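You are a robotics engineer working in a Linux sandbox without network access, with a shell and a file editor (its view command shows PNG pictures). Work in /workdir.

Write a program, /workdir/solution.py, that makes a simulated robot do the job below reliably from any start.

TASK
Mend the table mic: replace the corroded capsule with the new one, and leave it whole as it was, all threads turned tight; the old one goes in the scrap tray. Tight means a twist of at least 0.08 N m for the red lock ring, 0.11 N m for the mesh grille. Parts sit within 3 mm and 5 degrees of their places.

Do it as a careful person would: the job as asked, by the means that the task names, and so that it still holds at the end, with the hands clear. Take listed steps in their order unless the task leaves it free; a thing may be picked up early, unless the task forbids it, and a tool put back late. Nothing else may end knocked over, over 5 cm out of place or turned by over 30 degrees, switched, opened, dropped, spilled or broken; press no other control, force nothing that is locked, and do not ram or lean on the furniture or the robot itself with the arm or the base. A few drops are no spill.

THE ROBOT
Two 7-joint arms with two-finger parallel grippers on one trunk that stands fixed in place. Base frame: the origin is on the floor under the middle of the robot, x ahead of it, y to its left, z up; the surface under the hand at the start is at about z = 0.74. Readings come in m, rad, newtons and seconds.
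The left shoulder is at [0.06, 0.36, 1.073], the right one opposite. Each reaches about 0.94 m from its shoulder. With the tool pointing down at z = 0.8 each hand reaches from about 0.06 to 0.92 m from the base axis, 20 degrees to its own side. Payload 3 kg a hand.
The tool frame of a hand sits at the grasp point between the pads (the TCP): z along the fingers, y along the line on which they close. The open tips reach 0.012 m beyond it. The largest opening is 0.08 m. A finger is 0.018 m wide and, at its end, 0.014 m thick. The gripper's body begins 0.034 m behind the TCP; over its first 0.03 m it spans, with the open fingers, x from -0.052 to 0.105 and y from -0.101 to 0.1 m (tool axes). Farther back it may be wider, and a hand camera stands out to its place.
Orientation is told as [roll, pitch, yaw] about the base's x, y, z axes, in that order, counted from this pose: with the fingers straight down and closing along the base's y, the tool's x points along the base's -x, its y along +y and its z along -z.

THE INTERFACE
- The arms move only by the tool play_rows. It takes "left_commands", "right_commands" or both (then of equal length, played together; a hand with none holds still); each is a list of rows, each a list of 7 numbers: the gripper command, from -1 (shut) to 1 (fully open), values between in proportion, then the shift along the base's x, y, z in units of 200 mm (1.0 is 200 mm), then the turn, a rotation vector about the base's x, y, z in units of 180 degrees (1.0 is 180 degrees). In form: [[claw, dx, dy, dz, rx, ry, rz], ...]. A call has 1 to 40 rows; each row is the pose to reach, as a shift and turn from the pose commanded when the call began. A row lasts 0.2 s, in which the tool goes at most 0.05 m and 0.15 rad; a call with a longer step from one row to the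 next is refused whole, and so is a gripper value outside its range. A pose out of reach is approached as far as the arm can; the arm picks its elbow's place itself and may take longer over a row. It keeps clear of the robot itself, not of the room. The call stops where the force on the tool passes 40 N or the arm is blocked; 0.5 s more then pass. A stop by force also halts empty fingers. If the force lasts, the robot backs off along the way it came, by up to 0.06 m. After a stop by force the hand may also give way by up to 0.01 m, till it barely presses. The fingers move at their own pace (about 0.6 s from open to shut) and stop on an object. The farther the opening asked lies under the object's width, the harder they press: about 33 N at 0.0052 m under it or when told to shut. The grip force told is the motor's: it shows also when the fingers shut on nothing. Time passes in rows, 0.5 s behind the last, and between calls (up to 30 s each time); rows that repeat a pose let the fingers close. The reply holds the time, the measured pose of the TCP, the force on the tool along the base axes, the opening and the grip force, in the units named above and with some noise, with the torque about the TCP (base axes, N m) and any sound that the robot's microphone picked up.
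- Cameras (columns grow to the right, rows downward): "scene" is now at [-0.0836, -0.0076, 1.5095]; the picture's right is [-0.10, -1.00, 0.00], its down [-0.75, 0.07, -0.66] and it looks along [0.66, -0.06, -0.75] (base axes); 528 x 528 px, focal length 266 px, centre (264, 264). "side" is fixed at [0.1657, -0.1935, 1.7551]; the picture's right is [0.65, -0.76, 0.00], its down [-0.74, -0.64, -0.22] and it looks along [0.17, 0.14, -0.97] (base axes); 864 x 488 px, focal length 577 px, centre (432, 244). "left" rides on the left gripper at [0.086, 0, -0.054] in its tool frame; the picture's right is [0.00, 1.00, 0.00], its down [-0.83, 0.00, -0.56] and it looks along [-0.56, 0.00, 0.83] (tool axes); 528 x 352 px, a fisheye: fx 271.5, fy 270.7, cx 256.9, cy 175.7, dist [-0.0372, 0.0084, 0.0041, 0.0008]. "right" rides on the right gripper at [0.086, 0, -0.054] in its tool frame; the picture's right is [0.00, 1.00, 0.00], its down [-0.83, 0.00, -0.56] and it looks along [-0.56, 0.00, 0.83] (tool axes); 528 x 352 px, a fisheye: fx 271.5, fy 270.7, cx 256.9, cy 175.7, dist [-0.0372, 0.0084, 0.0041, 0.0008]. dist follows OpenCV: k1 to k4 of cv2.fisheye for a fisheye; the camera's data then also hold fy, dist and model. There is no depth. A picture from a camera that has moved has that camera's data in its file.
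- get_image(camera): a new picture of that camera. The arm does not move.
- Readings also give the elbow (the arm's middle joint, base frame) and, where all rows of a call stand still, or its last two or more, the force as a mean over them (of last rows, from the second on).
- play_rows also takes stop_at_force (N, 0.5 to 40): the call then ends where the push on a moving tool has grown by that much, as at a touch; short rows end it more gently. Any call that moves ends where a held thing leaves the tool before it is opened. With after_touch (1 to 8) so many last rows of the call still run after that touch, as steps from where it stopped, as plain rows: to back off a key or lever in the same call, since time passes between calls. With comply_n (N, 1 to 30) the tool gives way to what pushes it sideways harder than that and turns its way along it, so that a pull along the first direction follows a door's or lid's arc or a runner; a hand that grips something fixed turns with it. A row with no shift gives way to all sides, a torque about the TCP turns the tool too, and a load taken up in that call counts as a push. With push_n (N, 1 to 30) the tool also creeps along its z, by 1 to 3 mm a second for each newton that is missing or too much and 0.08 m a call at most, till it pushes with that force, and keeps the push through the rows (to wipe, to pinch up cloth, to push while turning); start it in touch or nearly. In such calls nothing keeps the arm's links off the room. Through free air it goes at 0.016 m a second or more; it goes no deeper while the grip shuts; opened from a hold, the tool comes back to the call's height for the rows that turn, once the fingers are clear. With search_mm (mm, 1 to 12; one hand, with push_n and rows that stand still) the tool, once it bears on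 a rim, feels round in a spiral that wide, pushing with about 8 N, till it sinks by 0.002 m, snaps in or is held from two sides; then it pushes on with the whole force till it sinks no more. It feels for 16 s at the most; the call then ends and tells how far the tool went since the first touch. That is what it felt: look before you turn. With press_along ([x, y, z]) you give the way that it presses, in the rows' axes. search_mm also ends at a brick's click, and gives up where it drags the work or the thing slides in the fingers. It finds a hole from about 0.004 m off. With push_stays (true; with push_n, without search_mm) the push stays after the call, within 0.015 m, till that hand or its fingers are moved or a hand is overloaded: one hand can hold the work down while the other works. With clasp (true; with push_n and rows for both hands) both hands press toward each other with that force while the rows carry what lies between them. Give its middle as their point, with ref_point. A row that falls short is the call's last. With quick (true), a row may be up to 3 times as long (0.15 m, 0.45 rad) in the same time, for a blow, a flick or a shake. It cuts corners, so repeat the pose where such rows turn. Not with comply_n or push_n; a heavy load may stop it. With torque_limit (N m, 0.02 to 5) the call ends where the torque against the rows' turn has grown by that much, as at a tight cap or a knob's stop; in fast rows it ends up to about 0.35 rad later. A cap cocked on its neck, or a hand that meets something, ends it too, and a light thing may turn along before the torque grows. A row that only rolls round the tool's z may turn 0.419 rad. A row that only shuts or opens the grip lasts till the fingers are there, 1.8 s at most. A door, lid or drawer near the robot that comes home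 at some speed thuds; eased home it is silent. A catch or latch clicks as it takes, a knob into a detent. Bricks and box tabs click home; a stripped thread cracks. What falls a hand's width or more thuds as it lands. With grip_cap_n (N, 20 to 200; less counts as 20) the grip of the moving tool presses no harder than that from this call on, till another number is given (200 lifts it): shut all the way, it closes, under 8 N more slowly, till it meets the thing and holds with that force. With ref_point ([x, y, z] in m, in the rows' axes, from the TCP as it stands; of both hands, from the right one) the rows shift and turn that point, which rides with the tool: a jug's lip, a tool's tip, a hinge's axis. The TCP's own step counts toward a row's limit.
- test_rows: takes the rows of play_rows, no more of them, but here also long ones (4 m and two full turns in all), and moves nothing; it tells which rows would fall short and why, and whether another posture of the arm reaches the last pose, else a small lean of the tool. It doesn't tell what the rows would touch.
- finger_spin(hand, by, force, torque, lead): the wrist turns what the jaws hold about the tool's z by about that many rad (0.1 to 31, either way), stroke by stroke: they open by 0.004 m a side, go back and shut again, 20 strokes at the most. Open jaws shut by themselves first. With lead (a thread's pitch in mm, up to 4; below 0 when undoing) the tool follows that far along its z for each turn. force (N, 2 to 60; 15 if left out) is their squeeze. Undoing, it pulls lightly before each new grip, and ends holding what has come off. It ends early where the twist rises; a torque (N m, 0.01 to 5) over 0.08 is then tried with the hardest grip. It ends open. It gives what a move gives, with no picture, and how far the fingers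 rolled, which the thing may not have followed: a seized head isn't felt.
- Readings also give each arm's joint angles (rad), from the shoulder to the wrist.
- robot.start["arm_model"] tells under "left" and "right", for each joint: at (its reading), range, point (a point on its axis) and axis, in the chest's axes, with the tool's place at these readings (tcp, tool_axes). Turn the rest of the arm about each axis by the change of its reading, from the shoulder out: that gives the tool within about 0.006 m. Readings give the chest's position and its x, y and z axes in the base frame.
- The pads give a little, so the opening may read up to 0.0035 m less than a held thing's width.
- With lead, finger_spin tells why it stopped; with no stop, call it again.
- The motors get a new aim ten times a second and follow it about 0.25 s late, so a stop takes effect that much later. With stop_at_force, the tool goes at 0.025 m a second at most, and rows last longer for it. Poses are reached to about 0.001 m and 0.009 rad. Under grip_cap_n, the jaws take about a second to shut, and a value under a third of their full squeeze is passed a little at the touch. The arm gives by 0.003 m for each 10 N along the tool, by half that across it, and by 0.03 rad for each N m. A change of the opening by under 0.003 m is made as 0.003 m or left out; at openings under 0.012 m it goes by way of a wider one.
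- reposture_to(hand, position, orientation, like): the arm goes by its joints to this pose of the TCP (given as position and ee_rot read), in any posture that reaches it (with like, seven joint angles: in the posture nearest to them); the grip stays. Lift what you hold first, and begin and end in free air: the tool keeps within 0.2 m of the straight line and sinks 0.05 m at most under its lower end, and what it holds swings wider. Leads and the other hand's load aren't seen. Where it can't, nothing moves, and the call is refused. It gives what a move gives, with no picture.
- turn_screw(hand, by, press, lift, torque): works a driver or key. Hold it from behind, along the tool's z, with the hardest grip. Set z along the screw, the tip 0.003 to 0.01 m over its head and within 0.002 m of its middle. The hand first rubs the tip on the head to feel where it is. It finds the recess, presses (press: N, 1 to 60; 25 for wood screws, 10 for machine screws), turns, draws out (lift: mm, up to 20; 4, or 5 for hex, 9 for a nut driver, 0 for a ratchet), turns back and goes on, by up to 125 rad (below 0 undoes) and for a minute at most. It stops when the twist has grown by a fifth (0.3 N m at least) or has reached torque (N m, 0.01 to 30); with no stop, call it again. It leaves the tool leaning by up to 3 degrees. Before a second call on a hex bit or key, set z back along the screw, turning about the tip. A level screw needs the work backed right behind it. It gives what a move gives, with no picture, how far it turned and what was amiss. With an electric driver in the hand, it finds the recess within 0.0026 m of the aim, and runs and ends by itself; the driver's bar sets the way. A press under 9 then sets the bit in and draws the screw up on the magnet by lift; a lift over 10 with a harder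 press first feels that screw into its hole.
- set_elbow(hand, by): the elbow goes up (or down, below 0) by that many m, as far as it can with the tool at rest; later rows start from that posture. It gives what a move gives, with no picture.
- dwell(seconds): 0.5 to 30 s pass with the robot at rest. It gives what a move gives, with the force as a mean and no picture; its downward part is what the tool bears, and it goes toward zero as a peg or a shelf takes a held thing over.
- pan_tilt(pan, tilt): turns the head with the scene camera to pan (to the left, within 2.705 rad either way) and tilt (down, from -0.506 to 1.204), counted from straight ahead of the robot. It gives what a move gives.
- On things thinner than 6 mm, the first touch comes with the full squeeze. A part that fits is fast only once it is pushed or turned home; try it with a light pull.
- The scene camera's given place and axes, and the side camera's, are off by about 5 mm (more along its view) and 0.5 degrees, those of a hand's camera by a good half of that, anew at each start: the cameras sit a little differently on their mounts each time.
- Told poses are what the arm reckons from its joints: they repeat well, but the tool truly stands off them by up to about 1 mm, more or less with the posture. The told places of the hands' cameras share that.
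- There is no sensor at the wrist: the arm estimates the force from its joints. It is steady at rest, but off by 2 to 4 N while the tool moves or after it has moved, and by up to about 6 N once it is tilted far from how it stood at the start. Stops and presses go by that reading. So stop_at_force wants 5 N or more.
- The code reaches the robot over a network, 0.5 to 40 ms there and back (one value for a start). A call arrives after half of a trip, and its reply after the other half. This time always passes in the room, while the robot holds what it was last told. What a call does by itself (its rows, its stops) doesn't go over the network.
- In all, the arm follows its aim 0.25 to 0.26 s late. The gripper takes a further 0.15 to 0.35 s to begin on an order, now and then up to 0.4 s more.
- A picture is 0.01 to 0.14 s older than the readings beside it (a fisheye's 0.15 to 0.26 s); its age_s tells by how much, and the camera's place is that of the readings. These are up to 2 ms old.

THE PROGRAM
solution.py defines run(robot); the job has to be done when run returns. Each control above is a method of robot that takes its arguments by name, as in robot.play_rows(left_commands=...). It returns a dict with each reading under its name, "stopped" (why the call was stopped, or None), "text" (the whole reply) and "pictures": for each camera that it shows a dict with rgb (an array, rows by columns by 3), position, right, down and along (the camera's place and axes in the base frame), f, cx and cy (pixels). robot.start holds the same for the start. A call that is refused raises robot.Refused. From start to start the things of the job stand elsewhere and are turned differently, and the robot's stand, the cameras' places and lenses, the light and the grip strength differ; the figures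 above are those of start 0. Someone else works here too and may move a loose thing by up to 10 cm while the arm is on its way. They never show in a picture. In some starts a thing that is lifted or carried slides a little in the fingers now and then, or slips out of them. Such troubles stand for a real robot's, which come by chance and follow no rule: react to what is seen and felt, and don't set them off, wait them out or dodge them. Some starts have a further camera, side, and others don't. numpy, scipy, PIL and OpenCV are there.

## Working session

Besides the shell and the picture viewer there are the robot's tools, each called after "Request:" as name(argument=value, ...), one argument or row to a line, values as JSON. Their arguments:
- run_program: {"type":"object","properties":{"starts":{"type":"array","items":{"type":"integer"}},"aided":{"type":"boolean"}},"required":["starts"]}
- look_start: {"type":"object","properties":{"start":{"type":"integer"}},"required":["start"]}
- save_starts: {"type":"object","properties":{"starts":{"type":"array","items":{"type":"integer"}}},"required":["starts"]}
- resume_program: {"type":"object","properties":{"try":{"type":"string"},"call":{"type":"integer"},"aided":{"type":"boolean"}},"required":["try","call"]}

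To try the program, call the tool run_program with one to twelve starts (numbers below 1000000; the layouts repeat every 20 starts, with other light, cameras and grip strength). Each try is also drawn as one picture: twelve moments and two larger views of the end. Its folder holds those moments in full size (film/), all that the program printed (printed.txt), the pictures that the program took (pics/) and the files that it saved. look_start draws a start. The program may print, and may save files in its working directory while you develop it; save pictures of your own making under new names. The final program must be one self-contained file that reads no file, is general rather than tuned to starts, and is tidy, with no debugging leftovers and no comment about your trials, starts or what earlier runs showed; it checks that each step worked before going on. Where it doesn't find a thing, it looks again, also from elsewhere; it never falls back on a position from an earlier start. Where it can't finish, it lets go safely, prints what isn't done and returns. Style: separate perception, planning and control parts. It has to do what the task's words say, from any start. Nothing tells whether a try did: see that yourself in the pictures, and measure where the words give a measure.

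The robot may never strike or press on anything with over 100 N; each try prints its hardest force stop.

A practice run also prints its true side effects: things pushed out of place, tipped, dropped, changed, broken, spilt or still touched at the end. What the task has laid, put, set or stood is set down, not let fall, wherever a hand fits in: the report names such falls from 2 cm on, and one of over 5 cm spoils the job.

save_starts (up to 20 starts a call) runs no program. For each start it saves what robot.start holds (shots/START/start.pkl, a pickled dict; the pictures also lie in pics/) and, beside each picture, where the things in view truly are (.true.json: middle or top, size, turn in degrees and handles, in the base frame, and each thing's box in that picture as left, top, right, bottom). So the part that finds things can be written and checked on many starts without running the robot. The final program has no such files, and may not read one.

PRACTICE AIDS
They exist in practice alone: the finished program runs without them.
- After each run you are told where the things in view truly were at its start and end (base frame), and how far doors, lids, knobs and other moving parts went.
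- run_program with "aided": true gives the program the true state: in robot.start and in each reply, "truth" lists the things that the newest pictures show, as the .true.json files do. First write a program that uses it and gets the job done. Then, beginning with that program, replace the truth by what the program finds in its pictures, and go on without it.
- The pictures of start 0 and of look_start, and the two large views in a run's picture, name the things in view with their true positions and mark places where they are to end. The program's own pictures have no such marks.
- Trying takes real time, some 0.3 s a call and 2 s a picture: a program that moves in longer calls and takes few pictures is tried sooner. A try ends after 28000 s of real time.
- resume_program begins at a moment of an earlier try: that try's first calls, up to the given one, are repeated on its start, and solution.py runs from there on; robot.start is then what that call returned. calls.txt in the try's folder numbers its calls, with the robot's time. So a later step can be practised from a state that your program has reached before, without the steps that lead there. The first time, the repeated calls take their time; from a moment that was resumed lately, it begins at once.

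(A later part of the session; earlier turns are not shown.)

```bash
cd /workdir; wc -l src/*.py; cat src/a_base.py src/b_shapes.py
```

```text
   132 src/a_base.py
   337 src/b_shapes.py
   187 src/c_percept.py
   269 src/c_qfind.py
   258 src/c_rplan.py
    22 src/collect1.py
   187 src/d_control.py
   554 src/e_job.py
    90 src/z_dev.py
  2036 total
"""Mend the table mic: swap its corroded capsule for the new one and close it up again."""
import itertools
import re
from collections import namedtuple

import cv2
import numpy as np
from scipy.spatial.transform import Rotation

# ======================================================================================
# Geometry
# ======================================================================================

MM = 0.001
DEG = np.pi / 180
TURN = 2 * np.pi
UP = np.array([0.0, 0.0, 1.0])
FINGERS_DOWN = np.diag([-1.0, 1.0, -1.0])


class Setback(Exception):
    """A step did not work out; it may be tried again."""


class NoWay(Setback):
    """None of the plans for a step is within reach."""


class Lost(Setback):
    """A part is not where it was last known to be."""

    def __init__(self, body, message):
        super().__init__(message)
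        self.body = body


def unit(v):
    return v / np.maximum(np.linalg.norm(v, axis=-1, keepdims=True), 1e-12)


def rotation(vector):
    return Rotation.from_rotvec(vector).as_matrix()


def level(heading):
    return np.array([np.cos(heading), np.sin(heading), 0.0])


def heading_of(v):
    return np.arctan2(v[1], v[0])


def angle_between(a, b):
    return np.arctan2(np.linalg.norm(np.cross(a, b)), a @ b)


def swing(a, b):
    """The shortest rotation that takes direction a to direction b."""
    return rotation(unit(np.cross(a, b)) * angle_between(a, b))


def apart(p, q):
    """Distance in the horizontal plane."""
    return np.linalg.norm((np.asarray(p) - q)[..., :2], axis=-1)


def cheapest(rated):
    """The items of (cost, item) pairs, from the cheapest on."""
    return [item for _, item in sorted(rated, key=lambda pair: pair[0])]


class Pose:
    """A hand's pose: the TCP, an unwrapped yaw, and a lean in the yawed frame.

    The hand camera faces the way of the yaw; a positive pitch lifts the camera's side.
    """

    def __init__(self, position, yaw, pitch=0.0, roll=0.0):
        self.position = np.array(position, float)
        self.angles = np.array([yaw, pitch, roll], float)
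        self.yaw = yaw
        self.axes = rotation(UP * yaw) @ rotation([roll, pitch, 0.0]) @ FINGERS_DOWN

    @staticmethod
    def of(position, axes, near_yaw):
        turned = axes @ FINGERS_DOWN
        _, _, z, w = Rotation.from_matrix(turned).as_quat()
        yaw = 2 * np.arctan2(z, w)
        yaw += TURN * np.round((near_yaw - yaw) / TURN)
        roll, pitch, _ = Rotation.from_matrix(rotation(-UP * yaw) @ turned).as_rotvec()
        return Pose(position, yaw, pitch, roll)

    def shifted(self, by):
        return Pose(self.position + by, *self.angles)

    def at_height(self, z):
        return self.shifted(UP * (z - self.position[2]))

    def yawed(self, yaw):
        return Pose(self.position, yaw, *self.angles[1:])

    def toward(self, other, share):
        return Pose(self.position + share * (other.position - self.position),
                    *(self.angles + share * (other.angles - self.angles)))

    def is_near(self, other, distance, angle):
        return (np.linalg.norm(other.position - self.position) < distance
                and np.abs(other.angles - self.angles).max() < angle)

    def to_base(self, points):
        return self.position + points @ self.axes.T

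    def to_tool(self, points):
        return (points - self.position) @ self.axes


def between(poses, step, turn):
    """Poses that lead from the first through the others, no farther apart than a step and a turn."""
    path = []
    for start, end in zip(poses, poses[1:]):
        count = int(np.ceil(max(np.linalg.norm(end.position - start.position) / step,
                                np.linalg.norm(end.angles - start.angles) / turn, 1e-6)))
        path += [start.toward(end, (i + 1) / count) for i in range(count)]
    return path


def carrying(held, base, yaw):
    """The pose in which a part, given in the tool frame, stands upright with its bottom at base."""
    roll, pitch, _ = Rotation.from_matrix(swing(FINGERS_DOWN @ held.axis, UP)).as_rotvec()
    return Pose(base - Pose(base, yaw, pitch, roll).axes @ held.base, yaw, pitch, roll)


# ======================================================================================
# The things and the hand
# ======================================================================================

class Shape:
    """A solid of revolution.

    Its section runs from the axis out along the bottom, up, and back to the axis. Each
    corner is (radius, height, whether it shows as an edge, colour from there on), in mm.
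    """

    CELL = 0.1 * MM

    def __init__(self, *corners):
        self.section = np.array([c[:2] for c in corners]) * MM
        self.creases = [c[2] for c in corners]
        self.colours = [c[3] for c in corners]
        self.radius, self.height = self.section.max(0)
        run = np.diff(self.section, axis=0)
        self.lengths = np.linalg.norm(run, axis=1)
        self.normals = unit(run[:, ::-1] * [1, -1])
        cells = np.round(self.section / self.CELL).astype(np.int32) + [0, 1]
        filled = cv2.fillPoly(np.zeros(cells.max(0)[::-1] + 2, np.uint8), [cells], 1)
        self.filled = cv2.erode(filled, np.ones((5, 5))) > 0
        circles = [a + (b - a) * share for a, b, length in zip(self.section, self.section[1:], self.lengths)
                   for share in np.arange(0, 1, 9 * MM / length)]
        self.cloud = np.array([r * level(angle) + UP * h for r, h in circles
                               for angle in np.arange(0, TURN, TURN / max(8, min(24, int(r / MM))))])

    def holds(self, radius, height):
        row = np.clip(np.round(height / self.CELL).astype(int) + 1, 0, self.filled.shape[0] - 1)
        return self.filled[row, np.minimum(np.round(radius / self.CELL).astype(int), self.filled.shape[1] - 1)]


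def capsule_shape(colour):
    return Shape((0, 0, 0, "dark"), (6.1, 0, 1, "dark"), (6.1, 9.3, 0, colour), (11.3, 9.3, 1, colour),
                 (11.3, 12.5, 1, colour), (8.3, 12.5, 0, colour), (8.3, 35, 1, None), (0, 35, 0, None))


SHAPES = {
    "mic": Shape((0, 0, 0, None), (55, 0, 1, "dark"), (55, 7.5, 0, "dark"), (19.2, 13, 0, None), (21.9, 35, 0, None),
                 (21.9, 71.7, 1, "gold"), (21.9, 76.1, 1, None), (21.9, 84.8, 1, None), (18.5, 84.8, 0, "gold"),
                 (18.5, 93.7, 1, "gold"), (11.5, 93.7, 0, "gold"), (11.5, 103.5, 1, "gold"), (7.5, 103.5, 1, None),
                 (7.5, 93, 0, None), (0, 93, 0, None)),
    "grille": Shape((0, 56, 0, None), (19, 56, 0, None), (19, 0, 0, None), (22, 0, 1, None), (22, 13, 0, None),
                    (21.5, 13.1, 0, "grey"), (21.5, 56.3, 0, "grey"), (22.2, 57.5, 0, "grey"), (22.2, 58.4, 0, "grey"),
                    (19, 62.6, 0, "grey"), (14, 65.8, 0, "grey"), (7, 67.9, 0, "grey"), (0, 68.5, 0, None)),
    "foam": Shape((0, 21, 0, None), (9, 21, 0, None), (9, 0, 1, "gold"), (16.5, 0, 1, "gold"),
                  (16.5, 25.6, 0, "gold"), (13.1, 30.2, 0, "gold"), (0, 30.2, 0, None)),
    "ring": Shape((8.7, 10, 0, None), (12, 10, 0, None), (12, 0, 1, "red"), (16.3, 0, 1, "red"),
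                  (16.3, 13.3, 1, "red"), (8.7, 13.3, 1, None), (8.7, 10, 0, None)),
    "new capsule": capsule_shape("gold"),
    "old capsule": capsule_shape("olive"),
    "nest": Shape((7, 0, 0, None), (16.5, 0, 1, "wood"), (16.5, 10, 1, "wood"), (7, 10, 1, None), (7, 0, 0, None)),
}

Part = namedtuple("Part", [
    "colour",  # what it is looked for by
    "seat",  # the height of its bottom over the mic's foot when it is home
    "play",  # how much higher it rests before it is screwed or pressed home
    "entry",  # the height of its bottom at which the close fit begins
    "free",  # the fingers stay above this height of it
    "width",  # where it is held
    "slope",  # of its axis when it lies on its side
    "squash",  # for a soft part, how far it is squeezed; the fingers shut all the way on the others
])
PARTS = {
    "grille": Part("grey", 84.7 * MM, 3 * MM, 94 * MM, 36 * MM, 43 * MM, 0, None),
    "foam": Part("gold", 109.3 * MM, 0, 129 * MM, 8 * MM, 32.5 * MM, 0, 2.5 * MM),
    "ring": Part("red", 96 * MM, 3 * MM, 119 * MM, 2 * MM, 31.5 * MM, 0, None),
    "old capsule": Part("olive", 94.1 * MM, 1.3 * MM, 103.4 * MM, 14.5 * MM, 16.4 * MM, -7.6 * DEG, None),
    "new capsule": Part("gold", 94.1 * MM, 1.3 * MM, 103.4 * MM, 14.5 * MM, 16.4 * MM, -7.6 * DEG, None),
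}
CLEAR_MATCH = {"grille": 0.17, "foam": 0.4, "ring": 0.28, "old capsule": 0.2, "new capsule": 0.16, "nest": 0.3}
THREADED, THREAD_TURNS, THREAD_PITCH = ("grille", "ring"), 3, 1 * MM
ASSEMBLY = ["new capsule", "ring", "foam", "grille"]


class Body:
    """A thing in its place: the middle of its bottom and the direction of its axis."""

    def __init__(self, name, base, axis=UP):
        self.name, self.shape = name, SHAPES[name]
        self.base, self.axis = np.array(base, float), unit(np.array(axis, float))

    @property
    def middle(self):
        return self.point(self.shape.height / 2)

    @property
    def stands(self):
        return abs(self.axis[2]) > 0.5

    @property
    def is_upside_down(self):
        return self.axis[2] < -0.5

    @property
    def lowest(self):
        radius, height = self.shape.section.T
        return self.base[2] + (height * self.axis[2] - radius * np.hypot(*self.axis[:2])).min()

    def point(self, height):
        return self.base + self.axis * height

    def rests_like(self, other):
        """Whether this is in about the same place as another and the same way up."""
        return apart(self.middle, other.middle) < 20 * MM and abs(self.axis[2] - other.axis[2]) < 0.5

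    def moved(self, shift, turn=(0, 0, 0)):
        axis = rotation(turn) @ self.axis
        return Body(self.name, self.middle + shift - axis * self.shape.height / 2, axis)

    def in_tool(self, pose):
        return Body(self.name, pose.to_tool(self.base), self.axis @ pose.axes)

    def in_base(self, pose):
        return Body(self.name, pose.to_base(self.base), pose.axes @ self.axis)

    def cloud(self):
        return self.base + self.shape.cloud @ swing(UP, self.axis + 1e-9).T

    def distance(self, points):
        """From the points to the cylinder that encloses this body."""
        radius, height = self.polar(points)
        half = self.shape.height / 2
        return np.hypot(np.maximum(radius - self.shape.radius, 0), np.maximum(np.abs(height - half) - half, 0))

    def polar(self, points):
        offset = points - self.base
        height = offset @ self.axis
        return np.sqrt(np.maximum((offset * offset).sum(-1) - height ** 2, 0)), height

    def hides(self, points, eye):
        """Which of the points lie behind this body, seen from the eye."""
        rays = unit(eye - points)
        span = np.hypot(self.shape.radius, self.shape.height / 2)
        nearest = ((self.middle - points) * rays).sum(1)
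        hidden = np.linalg.norm(points + rays * nearest[:, None] - self.middle, axis=1) < span
        hidden &= nearest > -span
        steps = np.maximum(nearest[hidden] - span, 1.5 * MM)[:, None] + np.arange(0, 2 * span, 1.2 * MM)
        march = points[hidden, None] + rays[hidden, None] * steps[..., None]
        hidden[hidden] = self.shape.holds(*self.polar(march)).any(1)
        return hidden

    def _frame(self, eye):
        offset = eye - self.base
        front = unit(offset - self.axis * (offset @ self.axis) + 1e-9 * np.array([1.0, 2.0, 3.0]))
        return front, np.cross(self.axis, front), offset @ front, offset @ self.axis

    def outline(self, eye, spacing):
        """Points and tangents on the creases and the silhouette, seen from the eye."""
        shape, (front, side, eye_out, eye_up) = self.shape, self._frame(eye)
        points, tangents = [], []

        def facing(segment, angle):
            (r, h), (nr, nh) = shape.section[segment], shape.normals[segment]
            return nr * (eye_out * np.cos(angle) - r) + nh * (eye_up - h) > 0

        for i, ((r, h), (nr, nh)) in enumerate(zip(shape.section, shape.normals)):
            if i and r:
                angle = np.linspace(0, TURN, int(max(12, TURN * r / spacing)), endpoint=False)
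                before, after = facing(i - 1, angle), facing(i, angle)
                angle = angle[before | after if shape.creases[i] else before != after][:, None]
                points.append(self.point(h) + r * (np.cos(angle) * front + np.sin(angle) * side))
                tangents.append(np.cos(angle) * side - np.sin(angle) * front)
            cosine = (r - nh * (eye_up - h) / nr) / eye_out if nr > 0.1 else 2
            count = int(shape.lengths[i] / spacing + 0.5)
            if abs(cosine) < 1 and count:
                run = shape.section[i + 1] - shape.section[i]
                along = shape.section[i] + run * (np.arange(count)[:, None] + 0.5) / count
                for sine in np.sqrt(1 - cosine ** 2) * np.array([1, -1]):
                    frame = np.array([cosine * front + sine * side, self.axis])
                    points.append(self.base + along @ frame)
                    tangents.append(np.tile(unit(run @ frame), (count, 1)))
        return np.vstack(points), np.vstack(tangents)

    def skin(self, eye, spacing):
        """Points on the coloured faces that are turned to the eye, and their colours."""
        shape, (front, side, _, _) = self.shape, self._frame(eye)
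        points, colours = [], []
        for i, colour in enumerate(shape.colours[:-1]):
            count = int(shape.lengths[i] / spacing + 0.7) if colour else 0
            for share in (np.arange(count) + 0.5) / max(count, 1):
                r, h = shape.section[i] + share * (shape.section[i + 1] - shape.section[i])
                angle = np.linspace(0, TURN, int(TURN * r / spacing) + 1, endpoint=False)[:, None]
                out = np.cos(angle) * front + np.sin(angle) * side
                ring = self.point(h) + r * out
                normal = shape.normals[i, 0] * out + shape.normals[i, 1] * self.axis
                points.append(ring[(unit(eye - ring) * normal).sum(1) > 0.3])
                colours += [colour] * len(points[-1])
        return np.vstack(points), np.array(colours)


class Hand:
    """A gripper in its place, as boxes in the tool frame."""

    CAMERA = np.array([86.0, 0.0, -54.0]) * MM
    GAZE = unit(np.array([-0.56, 0.0, 0.83]))
    TIP, HALF_FINGER, WIDEST = 12 * MM, 9 * MM, 80 * MM
    BODY = np.array([[(-52, -101, -66), (105, 101, -34)], [(-56, -56, -280), (56, 56, -66)]]) * MM
    CORNERS = np.array(list(itertools.product((0, 1), repeat=3)))

    def __init__(self, pose, opening):
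        self.pose, self.opening = pose, opening

    def fingers(self):
        half = self.opening / 2 / MM
        boxes = [[(-9, half, -12), (9, half + 14, 12)], [(-9, half + 4, -36), (9, half + 26, -8)]]
        return np.array(boxes + [np.sort(np.array(box) * [1, -1, 1], axis=0) for box in boxes]) * MM

    def boxes(self):
        return np.concatenate([self.fingers(), self.BODY])

    def corners(self):
        """The corners of each box, in the base frame."""
        boxes = self.boxes()
        return self.pose.to_base(boxes[:, :1] + self.CORNERS * (boxes[:, 1:] - boxes[:, :1]))

    def cloud(self):
        points = []
        for low, high in self.boxes():
            ticks = [np.linspace(a, b, int((b - a) / 0.025) + 2) for a, b in zip(low, high)]
            points.append(np.stack(np.meshgrid(*ticks), -1).reshape(-1, 3))
        return self.pose.to_base(np.vstack(points))

    def distances(self, points):
        """From each box to the nearest of the points."""
        local, boxes = self.pose.to_tool(points), self.boxes()
        gaps = np.maximum(np.maximum(boxes[:, :1] - local, local - boxes[:, 1:]), 0)
        return np.sqrt((gaps * gaps).sum(-1).min(-1))

    @staticmethod
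    def extent(axes, direction):
        """How far the fingertips reach from the TCP in a direction."""
        return Hand.TIP * max(axes[:, 2] @ direction, 0) + Hand.HALF_FINGER * abs(axes[:, 0] @ direction)

    @staticmethod
    def looking_at(target, distance, yaw, pitch):
        """The pose in which the camera has the target in the middle of its picture."""
        return Pose(target - Pose(target, yaw, pitch).axes @ (Hand.CAMERA + Hand.GAZE * distance), yaw, pitch)

    def hides(self, points, eye):
        """Which of the points lie behind the fingers or the palm, seen from the eye."""
        start, end = self.pose.to_tool(points), self.pose.to_tool(eye)
        run = end - start + 1e-12
        hidden = np.zeros(len(points), bool)
        palm = np.array([(-38, -104, -130), (40, 104, -33)]) * MM
        for low, high in [*self.fingers(), palm]:
            a, b = (low - 1.5 * MM - start) / run, (high + 1.5 * MM - start) / run
            enter, leave = np.minimum(a, b).max(1), np.maximum(a, b).min(1)
            hidden |= (enter < leave) & (leave > 0) & (enter < 1)
        return hidden


class Slab:
    """A level rectangle: its middle, the heading of its short sides, and its half sizes."""

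    def __init__(self, centre, heading, half):
        self.centre, self.heading, self.half = np.array(centre, float), heading, np.array(half)
        self.axes = rotation(UP * heading)[:, :2]

    def local(self, points):
        return (points - self.centre) @ self.axes

    def margin(self, points):
        """How far inside the edge points are; negative outside."""
        return (self.half - np.abs(self.local(points))).min(-1)

    def grid(self, step, margin):
        x, y = (np.linspace(-h, h, int(2 * h / step) + 1) for h in self.half - margin)
        return self.centre + np.array(list(itertools.product(x, y))) @ self.axes.T


class Bench:
    """What is known of the table top."""

    BOARD_THICKNESS = 9 * MM
    TRAY_HALF, TRAY_RIM, TRAY_FLOOR = np.array([40, 50]) * MM, 22 * MM, 4 * MM

    def __init__(self, board):
        self.board, self.tray, self.mic = board, None, None
        self.mounted = ["old capsule", "ring", "foam", "grille"]
        self.loose = {}

    def ground(self, points, doubt=0.0):
        """The height of what things at these points rest on; within the doubt, the higher one."""
        height = self.board.centre[2] - self.BOARD_THICKNESS * (self.board.margin(points) < -doubt)
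        if self.tray:
            height = height + self.TRAY_FLOOR * (self.tray.margin(points) > -doubt)
        if self.mic is not None:
            height = height + np.interp(apart(points, self.mic) - doubt, *SHAPES["mic"].section[3:1:-1].T, right=0)
        return height

    def before_leaflet(self, points):
        """How far points are before, over or beside the slanted leaflet that stands behind the board."""
        height, local = points[..., 2] - self.board.centre[2], self.board.local(points)
        ahead = self.board.half[0] + 0.035 + 0.5 * height - local[..., 0]
        return np.max([0.9 * ahead, height - 0.27, np.abs(local[..., 1]) - 0.22], axis=0)

    def is_in_tray(self, name):
        return name in self.loose and self.tray.margin(self.loose[name].middle) > 8 * MM

    def takes(self, name):
        """Whether the next place on the mic is this part's."""
        if not self.mounted:
            return name.endswith("capsule")
        return [name] == ASSEMBLY[len(self.mounted):][:1]

    def seated(self, name, raised=0.0):
        return Body(name, self.mic + UP * (PARTS[name].seat + raised))

    def stack(self, mic=None):
        """The mic and what shows of the parts on it."""
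        mic = self.mic if mic is None else mic
        names = ["grille"] if "grille" in self.mounted else self.mounted
        return [Body("mic", mic)] + [Body(name, mic + UP * PARTS[name].seat) for name in names]

    def top(self):
        """The height of the mic with what is on it."""
        return max(body.point(body.shape.height)[2] for body in self.stack(self.board.centre))

    def hover_place(self):
        """Where the bottom of a part waits over the mic."""
        return np.r_[self.mic[:2], self.top() + 12 * MM]

    def tray_cloud(self):
        points = self.tray.grid(3 * MM, 0) if self.tray else np.zeros((0, 3))
        if self.tray:
            points = points[self.tray.margin(points) < 7 * MM][::2]
            points[:, 2] = self.board.centre[2] + self.TRAY_RIM
        return points

    def bodies(self, but=None):
        return ([] if self.mic is None else self.stack()) + [b for b in self.loose.values() if b.name != but]
```

```bash
cd /workdir; cat src/c_percept.py
```

```text
# ======================================================================================
# Perception
# ======================================================================================

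def ramp(x, low, high):
    return np.clip((x - low) / (high - low), 0, 1)


def sample(image, pixels):
    """Bilinear look-up of an image at an array of pixels."""
    grid = pixels.reshape(-1, pixels.shape[-2], 2).astype(np.float32)
    values = cv2.remap(image, grid, None, cv2.INTER_LINEAR, borderMode=cv2.BORDER_REPLICATE)
    return values.reshape(pixels.shape[:-1] + image.shape[2:])


class Photo:
    """What is read from a picture's pixels alone: how well they match each colour, and edges."""

    def __init__(self, rgb):
        rgb = rgb.astype(np.float32)
        height, width = rgb.shape[:2]
        self.size = np.array([width, height])
        rgb *= 90 / max(np.median(rgb[height // 8:-height // 3, width // 5:-width // 5]), 10)
        white = np.median(rgb[-height // 25:, width // 4:-width // 4], axis=(0, 1)) + 10
        rgb *= np.clip(white.mean() / white, 0.8, 1.25)
        self.image = cv2.GaussianBlur(rgb, (0, 0), 0.7)
        soft = cv2.GaussianBlur(rgb, (0, 0), 1.1)
        dx, dy = cv2.Sobel(soft, -1, 1, 0) / 8, cv2.Sobel(soft, -1, 0, 1) / 8
        self.tensor = np.dstack([(dx * dx).sum(2), (dx * dy).sum(2), (dy * dy).sum(2)])
        r, g, b = np.moveaxis(soft, 2, 0)
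        warm, red, light = (r - b) / (r + b + 12), (r - g) / (r + g + 12), (r + g + b) / 3
        plain = ramp(warm, -0.19, -0.11) * ramp(warm, 0.2, 0.1)
        yellow = ramp(red, 0.3, 0.2)
        speckle = cv2.blur(np.abs(rgb.mean(2) - cv2.medianBlur(rgb.mean(2), 5)), (3, 3))
        grain = cv2.medianBlur(np.minimum(16 * speckle, 255).astype(np.uint8), 11)
        self.colours = {
            "blue": ramp(warm, -0.09, -0.17),
            "gold": ramp(warm, 0.22, 0.42) * yellow * ramp(light, 25, 40),
            "wood": ramp(warm, 0.05, 0.15) * ramp(warm, 0.5, 0.38) * yellow * ramp(light, 55, 80),
            "olive": ramp(warm, 0.02, 0.08) * ramp(warm, 0.4, 0.27) * yellow * ramp(light, 145, 115),
            "red": ramp(red, 0.08, 0.2) * ramp(g - b, 0.5 * (r - g), 0.3 * (r - g) - 1e-3),
            "dark": ramp(warm, -0.22, -0.12) * ramp(warm, 0.3, 0.18) * ramp(light, 100, 65),
            "grey": plain * ramp(light, 35, 55),
            "mesh": plain * ramp(grain / (np.median(grain) + 2), 1.4, 2.6),
        }

    def edge_strength(self, pixels, normals):
        """0 to 1: how clearly an edge runs across the normal at each pixel."""
        xx, xy, yy = np.moveaxis(sample(self.tensor, pixels), -1, 0)
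        across = np.maximum(xx * normals[..., 0] ** 2 + 2 * xy * normals[..., 0] * normals[..., 1]
                            + yy * normals[..., 1] ** 2, 0)
        return np.sqrt(across) / (np.sqrt(across) + 6) * (across / (xx + yy + 1e-3)) ** 2

    def nearest_edges(self, pixels, normals, reach):
        """For each pixel, the offset along its normal of the best edge within reach, and a weight."""
        step = 0.25
        offsets = np.arange(-reach - 1, reach + 1.01, step)
        line = pixels[:, None] + normals[:, None] * offsets[:, None]
        along = (normals[:, ::-1] * [-1, 1])[:, None]
        profile = sum(sample(self.image, line + k * along) for k in (-1.3, 0, 1.3)) / 3
        slope = np.linalg.norm(profile[:, 4:] - profile[:, :-4], axis=2)
        offsets, inner = offsets[3:-3], slope[:, 1:-1]
        merit = inner * (inner >= slope[:, 2:]) * (inner >= slope[:, :-2]) * np.exp(-0.5 * (offsets / reach) ** 2)
        rows, best = np.arange(len(pixels)), merit.argmax(1)
        level_ = 0.75 * inner[rows, best][:, None]
        crest = np.maximum(inner - level_, 0) * (np.abs(offsets - offsets[best][:, None]) <= 1)
        found = (crest * offsets).sum(1) / (crest.sum(1) + 1e-9)
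        return found, ramp(inner[rows, best], 2, 12) * (merit[rows, best] > 0)


class View:
    """A picture with its camera's place, and the hands that may stand in the way."""

    def __init__(self, picture, hands=(), error=np.zeros(6), photo=None):
        self.picture, self.hands, self.error = picture, hands, error
        self.photo = photo or Photo(picture["rgb"])
        told = Rotation.from_matrix(np.array([picture[k] for k in ("right", "down", "along")]).T).as_matrix()
        self.eye = picture["position"] + told @ error[:3]
        self.axes = told @ rotation(error[3:])
        self.focal = np.array([picture["f"], picture.get("fy", picture["f"])])
        self.centre = np.array([picture["cx"], picture["cy"]])
        self.height_doubt = 0.5 * MM if error.any() else 5 * MM

    def corrected(self, by):
        return View(self.picture, self.hands, self.error + by, self.photo)

    def _image_radius(self, angle):
        if self.picture.get("model") != "fisheye":
            return np.tan(np.minimum(angle, 1.5))
        return angle * np.polyval([*self.picture["dist"][::-1], 1], angle ** 2)

    def project(self, points):
        local = (points - self.eye) @ self.axes
        off_axis = np.hypot(local[..., 0], local[..., 1]) + 1e-12
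        scale = self._image_radius(np.arctan2(off_axis, local[..., 2])) / off_axis
        return self.centre + self.focal * local[..., :2] * scale[..., None]

    def on_plane(self, pixels, z):
        """Where the rays of pixels meet the level plane at height z."""
        flat = (pixels - self.centre) / self.focal
        angles = np.linspace(0, 1.45, 400)
        angle = np.interp(np.linalg.norm(flat, axis=-1, keepdims=True), self._image_radius(angles), angles)
        rays = np.concatenate([unit(flat) * np.sin(angle), np.cos(angle)], -1) @ self.axes.T
        return self.eye + rays * (z - self.eye[2]) / np.minimum(rays[..., 2:], -1e-3)

    def pixel_size(self, point):
        return np.linalg.norm(point - self.eye) / self.focal[0]

    def shows(self, points, bodies=()):
        pixels = self.project(points)
        seen = ((pixels > 4) & (pixels < self.photo.size - 5)).all(-1)
        for blocker in (*self.hands, *bodies):
            seen[seen] = ~blocker.hides(points[seen], self.eye)
        return seen

    def outline(self, body, bodies, spacing=3.0):
        """The visible outline of a body: its points, and its normals in the picture."""
        points, tangents = body.outline(self.eye, spacing * self.pixel_size(body.middle))
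        seen = self.shows(points, bodies)
        points, tangents = points[seen], tangents[seen]
        along = unit(self.project(points + 1e-5 * tangents) - self.project(points))
        return points, along[:, ::-1] * [1, -1]

    def spill(self, body, colour):
        """How much of a colour there is just outside a body's silhouette."""
        hull = cv2.convexHull(np.round(self.project(body.cloud())).astype(np.int32))
        outside = cv2.fillConvexPoly(np.ones(self.photo.size[::-1], np.uint8), hull, 0)
        band = np.abs(cv2.distanceTransform(outside, cv2.DIST_L2, 3) - 3.5) < 1.5
        return self.photo.colours[colour][band].sum() / (band.sum() + 1)

    def likeness(self, bodies, shifts, others=()):
        """How well the bodies, moved together by each of the shifts, explain edges and colours."""
        edges, colours = [], []
        for body in bodies:
            points, normals = self.outline(body, [*bodies, *others], 4.0)
            if len(points):
                edges.append(self.photo.edge_strength(self.project(points + shifts[:, None]), normals))
            points, names = body.skin(self.eye, max(5 * self.pixel_size(body.middle), body.shape.radius / 5))
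            seen = self.shows(points, [*bodies, *others])
            for name in set(names[seen]):
                pixels = self.project(points[seen & (names == name)] + shifts[:, None])
                colours.append(sample(self.photo.colours[name], pixels))
        if not colours or sum(e.shape[1] for e in edges) < 12:
            return np.zeros(len(shifts))
        return np.hstack(edges).mean(1) * (0.25 + 0.75 * np.hstack(colours).mean(1))


def fit(scene, sigma, reaches=(3, 2, 1.5, 1.5)):
    """Adjusts parameters, 0 +- sigma at first, till the outlines of a scene lie on its pictures' edges.

    scene(x) lists (view, bodies to fit, other bodies in the way).
    Returns x and the share of the outlines that found an edge.
    """
    sigma = np.asarray(sigma, float)
    x = np.zeros(len(sigma))
    for reach in reaches:
        marks, weights = [], []
        for i, (view, bodies, others) in enumerate(scene(x)):
            for j, body in enumerate(bodies):
                points, normals = view.outline(body, [*bodies, *others])
                if len(points):
                    pixels = view.project(points)
                    offsets, weight = view.photo.nearest_edges(pixels, normals, reach)
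                    marks.append((i, j, body.axis, points - body.base, normals, (pixels * normals).sum(1) + offsets))
                    weights.append(weight)
        if not marks:
            return x, 0.0

        def misfit(x):
            moved, gaps = scene(x), []
            for i, j, axis, points, normals, edge in marks:
                view, body = moved[i][0], moved[i][1][j]
                pixels = view.project(body.base + points @ swing(axis, body.axis).T)
                gaps.append((pixels * normals).sum(1) - edge)
            return np.concatenate(gaps)

        gaps, weights = misfit(x), np.concatenate(weights)
        slopes = np.stack([(misfit(x + d) - gaps) / 1e-6 for d in 1e-6 * np.eye(len(x))], 1)
        change = np.zeros(len(x))
        for _ in range(6):
            trust = weights / (1 + ((gaps + slopes @ change) / (0.35 * reach)) ** 2) ** 2
            change = -np.linalg.solve(slopes.T @ (slopes * trust[:, None]) + np.diag(sigma ** -2),
                                      slopes.T @ (trust * gaps) + x / sigma ** 2)
        x = x + change
    return x, np.mean((weights > 0.2) & (np.abs(gaps + slopes @ change) < 0.8))
```

```bash
cd /workdir; cat src/c_qfind.py
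```

```text
def square(reach, step):
    """Level shifts on a square grid."""
    ticks = step * np.arange(-round(reach / step), round(reach / step) + 1)
    return np.array([(x, y, 0.0) for x in ticks for y in ticks])


def top_view(view, colour, centre, reach, cell):
    """A colour map laid onto the level plane through centre; returns it and its cells' places."""
    ticks = np.arange(-reach, reach, cell)
    places = centre + np.stack([*np.meshgrid(ticks, ticks), np.zeros((len(ticks),) * 2)], -1)
    pixels = view.project(places)
    inside = ((pixels > 0) & (pixels < view.photo.size - 1)).all(-1)
    return sample(view.photo.colours[colour], pixels) * inside, places


def patches(mask, smallest):
    """The connected patches of a mask, largest first, as masks."""
    _, labels, stats, _ = cv2.connectedComponentsWithStats(mask.astype(np.uint8))
    areas = stats[1:, cv2.CC_STAT_AREA]
    return [labels == i + 1 for i in np.argsort(-areas)[:8] if areas[i] >= smallest]


def find_slabs(view, colour, centre, reach, cell):
    """The rectangles that coloured patches cover on a level plane, largest first."""
    share, places = top_view(view, colour, centre, reach, cell)
    mask = cv2.morphologyEx((share > 0.5).astype(np.uint8), cv2.MORPH_OPEN, np.ones((3, 3)))
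    for patch in patches(mask, (0.04 / cell) ** 2):
        (x, y), size, angle = cv2.minAreaRect(places[patch][:, :2].astype(np.float32))
        heading = angle * DEG + (size[0] > size[1]) * np.pi / 2
        if patch.sum() * cell ** 2 > 0.55 * size[0] * size[1]:
            yield Slab([x, y, centre[2]], (heading + np.pi / 2) % np.pi - np.pi / 2, np.sort(size) / 2)


def find_board(view, height):
    slabs = find_slabs(view, "blue", np.array([0.55, 0.0, height]), 0.75, 3 * MM)
    return next((slab for slab in slabs if 0.12 < slab.half[0] < 0.2 and 0.24 < slab.half[1] < 0.36), None)


def find_tray(view, bench):
    for slab in find_slabs(view, "red", bench.board.centre + UP * bench.TRAY_RIM * 0.7, 0.45, 1.5 * MM):
        surplus = slab.half - bench.TRAY_HALF
        if (surplus > -4 * MM).all() and (surplus < 10 * MM).all() and bench.board.margin(slab.centre) > -0.12:
            return Slab(slab.centre, slab.heading, bench.TRAY_HALF)
    return None


def match_mic(view, bench, guesses, others, height_doubt):
    """Fits the mic to a view from the best of some guesses; returns its place, its likeness and the edge share."""
    rated = []
    for guess in guesses:
        shifts = square(12 * MM, max(1.3 * view.pixel_size(guess), 0.7 * MM))
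        mic, *parts = bench.stack(guess)
        likeness = view.likeness([mic], shifts, [*parts, *others])
        rated.append((likeness.max(), guess + shifts[likeness.argmax()]))
    likeness, guess = max(rated, key=lambda pair: pair[0])
    x, share = fit(lambda x: [(view, bench.stack(guess + x), others)], [3 * MM, 3 * MM, height_doubt])
    NOTE("mic", likeness, share, x)
    return guess + x, likeness, share


def find_mic(view, bench, others=()):
    """The middle of the mic's foot, a dark disc on the blue board, or None."""
    cell = 2.5 * MM
    dark, places = top_view(view, "dark", bench.board.centre, 0.42, cell)
    blue, _ = top_view(view, "blue", bench.board.centre, 0.42, cell)
    radius = np.hypot(*np.mgrid[-28:29, -28:29]) * cell
    disc, rim = (radius < 0.053) & (radius > 0.03), (radius > 0.058) & (radius < 0.07)
    merit = cv2.filter2D(dark, -1, disc / disc.sum()) * cv2.filter2D(blue, -1, rim / rim.sum())
    merit *= bench.board.margin(places) > -0.02
    guesses = [places.reshape(-1, 3)[merit.argmax()]]
    guesses += [] if bench.mic is None else [np.r_[bench.mic[:2], bench.board.centre[2]]]
    rises = (0,) if view.error.any() else np.arange(-15, 16, 5) * MM
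    guesses = [view.on_plane(view.project(guess), guess[2] + rise) for guess in guesses for rise in rises]
    mic, likeness, share = match_mic(view, bench, guesses, others, view.height_doubt)
    expected = bench.mic is not None and apart(mic, bench.mic) < 4 * MM
    return mic if likeness > 0.2 and share > (0.35 if expected else 0.45) else None


def resting_axes(name):
    """The ways in which a thing can rest on a level top."""
    if name not in PARTS:
        return [UP]
    slope = PARTS[name].slope
    lying = [level(heading) * np.cos(slope) + UP * np.sin(slope) for heading in np.arange(0, TURN, 12 * DEG)]
    return [UP, -UP, *lying]


def coloured_spots(view, bench, name, colour):
    """Pixels in the middle of patches of a colour that no known thing accounts for."""
    mask = cv2.morphologyEx((view.photo.colours[colour] > 0.5).astype(np.uint8), cv2.MORPH_OPEN, np.ones((3, 3)))
    places = view.on_plane(np.stack([columns, rows], 1), bench.board.centre[2])
    keep = bench.board.margin(places) > (0.004 if colour == "grey" else -0.25)
    keep &= bench.before_leaflet(places) > -0.03
    if bench.tray and colour == "red":
        keep &= bench.tray.margin(view.on_plane(np.stack([columns, rows], 1), bench.tray.centre[2])) < -0.008
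    keep[keep] = view.shows(places[keep], bench.bodies(but=name))
    mask[rows[~keep], columns[~keep]] = 0
    spots = []
    for patch in patches(mask, 12):
        spot = np.argwhere(patch).mean(0)[::-1]
        area = patch.sum() * view.pixel_size(view.on_plane(spot, bench.board.centre[2])) ** 2
        size = area / (2 * SHAPES[name].radius * SHAPES[name].height)
        if 0.12 < size < 5:
            spots.append((abs(np.log(size)), spot))
    return cheapest(spots)[:3]


def refine(view, body, others):
    """Fits a resting thing closely to the picture; returns it and how well it matches, 1 for a clear match."""
    turns = np.zeros((2, 3)) if body.stands else np.array([UP, np.cross(UP, body.axis)])

    def moved(x):
        return body.moved(x[:3], x[3:] @ turns)

    x, share = fit(lambda x: [(view, [moved(x)], others)], [3 * MM, 3 * MM, view.height_doubt / 3, 0.15, 0.01])
    body, colour = moved(x), colour_of(body.name)
    match = share * view.likeness([body], np.zeros((1, 3)), others)[0] / CLEAR_MATCH[body.name]
    match *= 1 if colour == "grey" else 1 - 2 * view.spill(body, colour)
    return body, match * ramp(view.shows(body.cloud(), others).mean(), 0.4, 0.8)


def colour_of(name):
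    return PARTS[name].colour if name in PARTS else "wood"


def find_thing(view, bench, name, enough=1.0):
    """A loose thing that rests on the board or the table, or None."""
    colour, known, others = colour_of(name), bench.loose.get(name), bench.bodies(but=name)
    spots = coloured_spots(view, bench, name, colour)
    spots += coloured_spots(view, bench, name, "mesh") if name == "grille" else []
    guesses = [known] if known else []
    for spot, axis in itertools.product(spots, resting_axes(name)):
        place = view.on_plane(spot, bench.board.centre[2] + 0.01)
        body = Body(name, place, axis)
        body = body.moved(UP * (bench.ground(place) - body.lowest))
        points, colours = body.skin(view.eye, body.shape.radius / 4)
        if (colours == colour).any():
            middle = points[colours == colour].mean(0)
            guesses.append(body.moved(view.on_plane(spot, middle[2]) - middle))
    rated = []
    for body in guesses:
        shifts = square(0.45 * body.shape.radius, max(1.3 * view.pixel_size(body.middle), body.shape.radius / 18))
        near = [other for other in others if apart(other.middle, body.middle) < 0.2]
        likeness = view.likeness([body], shifts, near)
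        rated.append((-likeness.max(), body.moved(shifts[likeness.argmax()])))
    ranked, fitted = cheapest(rated), []
    for rest, count in ((-1, 1), (0, 3), (1, 2)):
        fitted += [refine(view, body, others) for body in [b for b in ranked if round(b.axis[2]) == rest][:count]]

    def merit(body, match):
        return match * (1.3 if known and body.rests_like(known) else 1)

    body, match = max(fitted, key=lambda entry: merit(*entry), default=(None, 0))
    DRAW((fitted, colour, others))
    NOTE(name, [(round(float(m), 1), b.axis.round(1).tolist()) for b, m in fitted if m > 0.6 * match])
    return body if match > enough else None


def height_on_mic(view, bench, name, expected=True):
    """How far over its seat a part sits squarely on the mic, or None if it does not."""
    others = [body for body in bench.stack() if body.name != name]
    rises = np.arange(-2, 45, 0.5) * MM
    rated = [(view.likeness([bench.seated(name, group.mean())], np.outer(group - group.mean(), UP), others), group)
             for group in np.array_split(rises, 8)]
    likeness, rise = max((row.max(), group[row.argmax()]) for row, group in rated)
    x, share = fit(lambda x: [(view, [bench.seated(name, rise).moved(x)], others)], [0.4 * MM, 0.4 * MM, 2 * MM])
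    NOTE("on mic", name, likeness, share, (rise + x[2]) * 1000, x * 1000)
    return rise + x[2] if likeness * share > (0.08 if expected else 0.15) else None


def mic_is_lifted(view, bench, lift, held):
    """Whether the mic's foot has come up along with the hand."""
    rises = np.arange(-1 * MM, lift + 2 * MM, 1 * MM)
    shifts = np.vstack([square(1.5 * MM, 0.75 * MM) + UP * rise for rise in rises])
    likeness = view.likeness([Body("mic", bench.mic)], shifts, [held])
    NOTE("lifted", likeness.max(), shifts[likeness.argmax()] * 1000)
    return shifts[likeness.argmax(), 2] > lift / 2


def calibrate(views, mics, bench):
    """From views of the mic, finds how a hand camera sits off its told place, and where the mic is.

    Returns None if the views do not agree.
    """
    system = np.vstack([np.hstack([np.eye(3), -view.axes]) for view in views])
    first = np.linalg.lstsq(system, np.concatenate(mics), rcond=None)[0]
    mic, error = first[:3], np.r_[first[3:], 0, 0, 0]
    wobble = [0.15 * MM if abs(view.hands[0].pose.angles[1]) < 5 * DEG else 0.4 * MM for view in views]

    def scene(x):
        return [(view.corrected(error + x[:6] + np.r_[own, 0, 0, 0]), bench.stack(mic + x[6:9]), ())
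                for view, own in zip(views, x[9:].reshape(-1, 3))]

    x, share = fit(scene, [3 * MM] * 3 + [0.3 * DEG] * 3 + [3 * MM] * 3 + list(np.repeat(wobble, 3)), (3, 2, 2, 1.5, 1.5))
    NOTE("calibration", (error + x[:6]) * 1000, mic + x[6:9], share, np.abs(x[9:]).max() * 1000)
    if share < 0.55 or np.abs(x[9:]).max() > 1.5 * MM or np.abs(system @ first - np.concatenate(mics)).max() > 5 * MM:
        return None
    return error + x[:6], mic + x[6:9]


def find_in_hand(views, pinch, body, stack):
    """Looks for a held part that may have slid and tipped between the pads.

    Returns it as the first view, the holding hand's, and the last view each place it, and its likeness.
    """
    ticks = np.arange(-15, 16) * 0.8 * MM
    slides = ticks[:, None, None] * unit(np.cross(pinch, UP)) + ticks[:, None] * UP
    shifts = (slides[..., None, :] + np.outer([-0.7, 0, 0.7], pinch) * MM).reshape(-1, 3)
    rated = []
    for tip in np.arange(-28, 29, 4) * DEG:
        tipped = body.moved(np.zeros(3), pinch * tip)
        maps = [view.likeness([tipped], shifts, stack).reshape(len(ticks), -1, 3).max(2) for view in views]
        likeness = np.sqrt(cv2.dilate(maps[0], np.ones((7, 5))) * maps[-1])
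        likeness *= 1 - 6 * np.linalg.norm(slides, axis=-1) - 0.2 * abs(tip)
        best = slides.reshape(-1, 3)[likeness.argmax()]
        near = maps[0] * (np.abs(slides - best)[..., 2] < 2 * MM) * (apart(slides, best) < 3 * MM)
        rated.append((tipped.moved(slides.reshape(-1, 3)[near.argmax()]), tipped.moved(best), likeness.max()))
    return max(rated, key=lambda entry: entry[2])


def is_in_hand(view, pinch, body):
    """Whether the holding hand's view shows the foam between the pads."""
    likeness = find_in_hand([view], pinch, body, [])[-1]
    NOTE("in hand", likeness)
    return likeness > 0.45


def sight_mating(view, bench, mic, body, pinch, leeway):
    """Fits the mic and a held part to one view; returns the part's offset from the mic, its axis and the edge share."""
    frame = np.array([pinch, np.cross(UP, pinch), UP])

    def scene(x):
        part = body.moved(x[6:9] @ frame, x[9:] @ frame[:2])
        return [(view.corrected(np.r_[0, 0, 0, x[:3]]), [*bench.stack(mic + x[3:6]), part], ())]

    sigma = [0.15 * DEG] * 3 + [1.5 * MM] * 3 + [leeway * MM, 2 * MM, 2 * MM, 2 * DEG, leeway * DEG]
    x, share = fit(scene, sigma, (2.5, 2, 1.5, 1.5))
    DRAW(scene(x))
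    bodies = scene(x)[0][1]
    return bodies[-1].base - bodies[0].base, bodies[-1].axis, share


def measure_mating(own, other, bench, pose, body):
    """Places a held part and the mic against each other, by the holding hand's view and another.

    A picture tells little of depth, so each view is trusted only across its line of sight.
    Returns the mic's place and the part, or None.
    """
    mics = [None, find_mic(other, bench, [body])]
    if mics[1] is None:
        return None
    mics[0], _, share = match_mic(own, bench, [mics[1] + UP * rise * MM for rise in range(-3, 4)], [body], 1 * MM)
    if share < 0.35:
        return None
    across = np.array([unit(np.cross(UP, body.base - view.eye)) for view in (own, other)])
    shift = across[0] * ((mics[0] - mics[1]) @ across[0]) + UP * (bench.mic - mics[1])[2]
    other, mics[1] = other.corrected(np.r_[shift @ other.axes, 0, 0, 0]), mics[1] + shift
    pinch, leeway = pose.axes[:, 1], 0.01 if PARTS[body.name].squash else 1
    *parts, likeness = find_in_hand([own, other], pinch, body, bench.stack(mics[1]))
    offsets, axes, shares = map(np.array, zip(*[sight_mating(view, bench, mic, part, pinch, leeway)
                                                for view, mic, part in zip((own, other), mics, parts)]))
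    NOTE("mating", likeness, shares, offsets.ravel() * 1000, (mics[0] - mics[1]) * 1000)
    if likeness < 0.15 or shares.mean() < 0.4:
        return None
    offset, axis = (np.r_[np.linalg.solve(across[:, :2], (across * seen).sum(1)), seen[1, 2]] for seen in (offsets, axes))
    return mics[1], Body(body.name, mics[1] + offset, axis)
```

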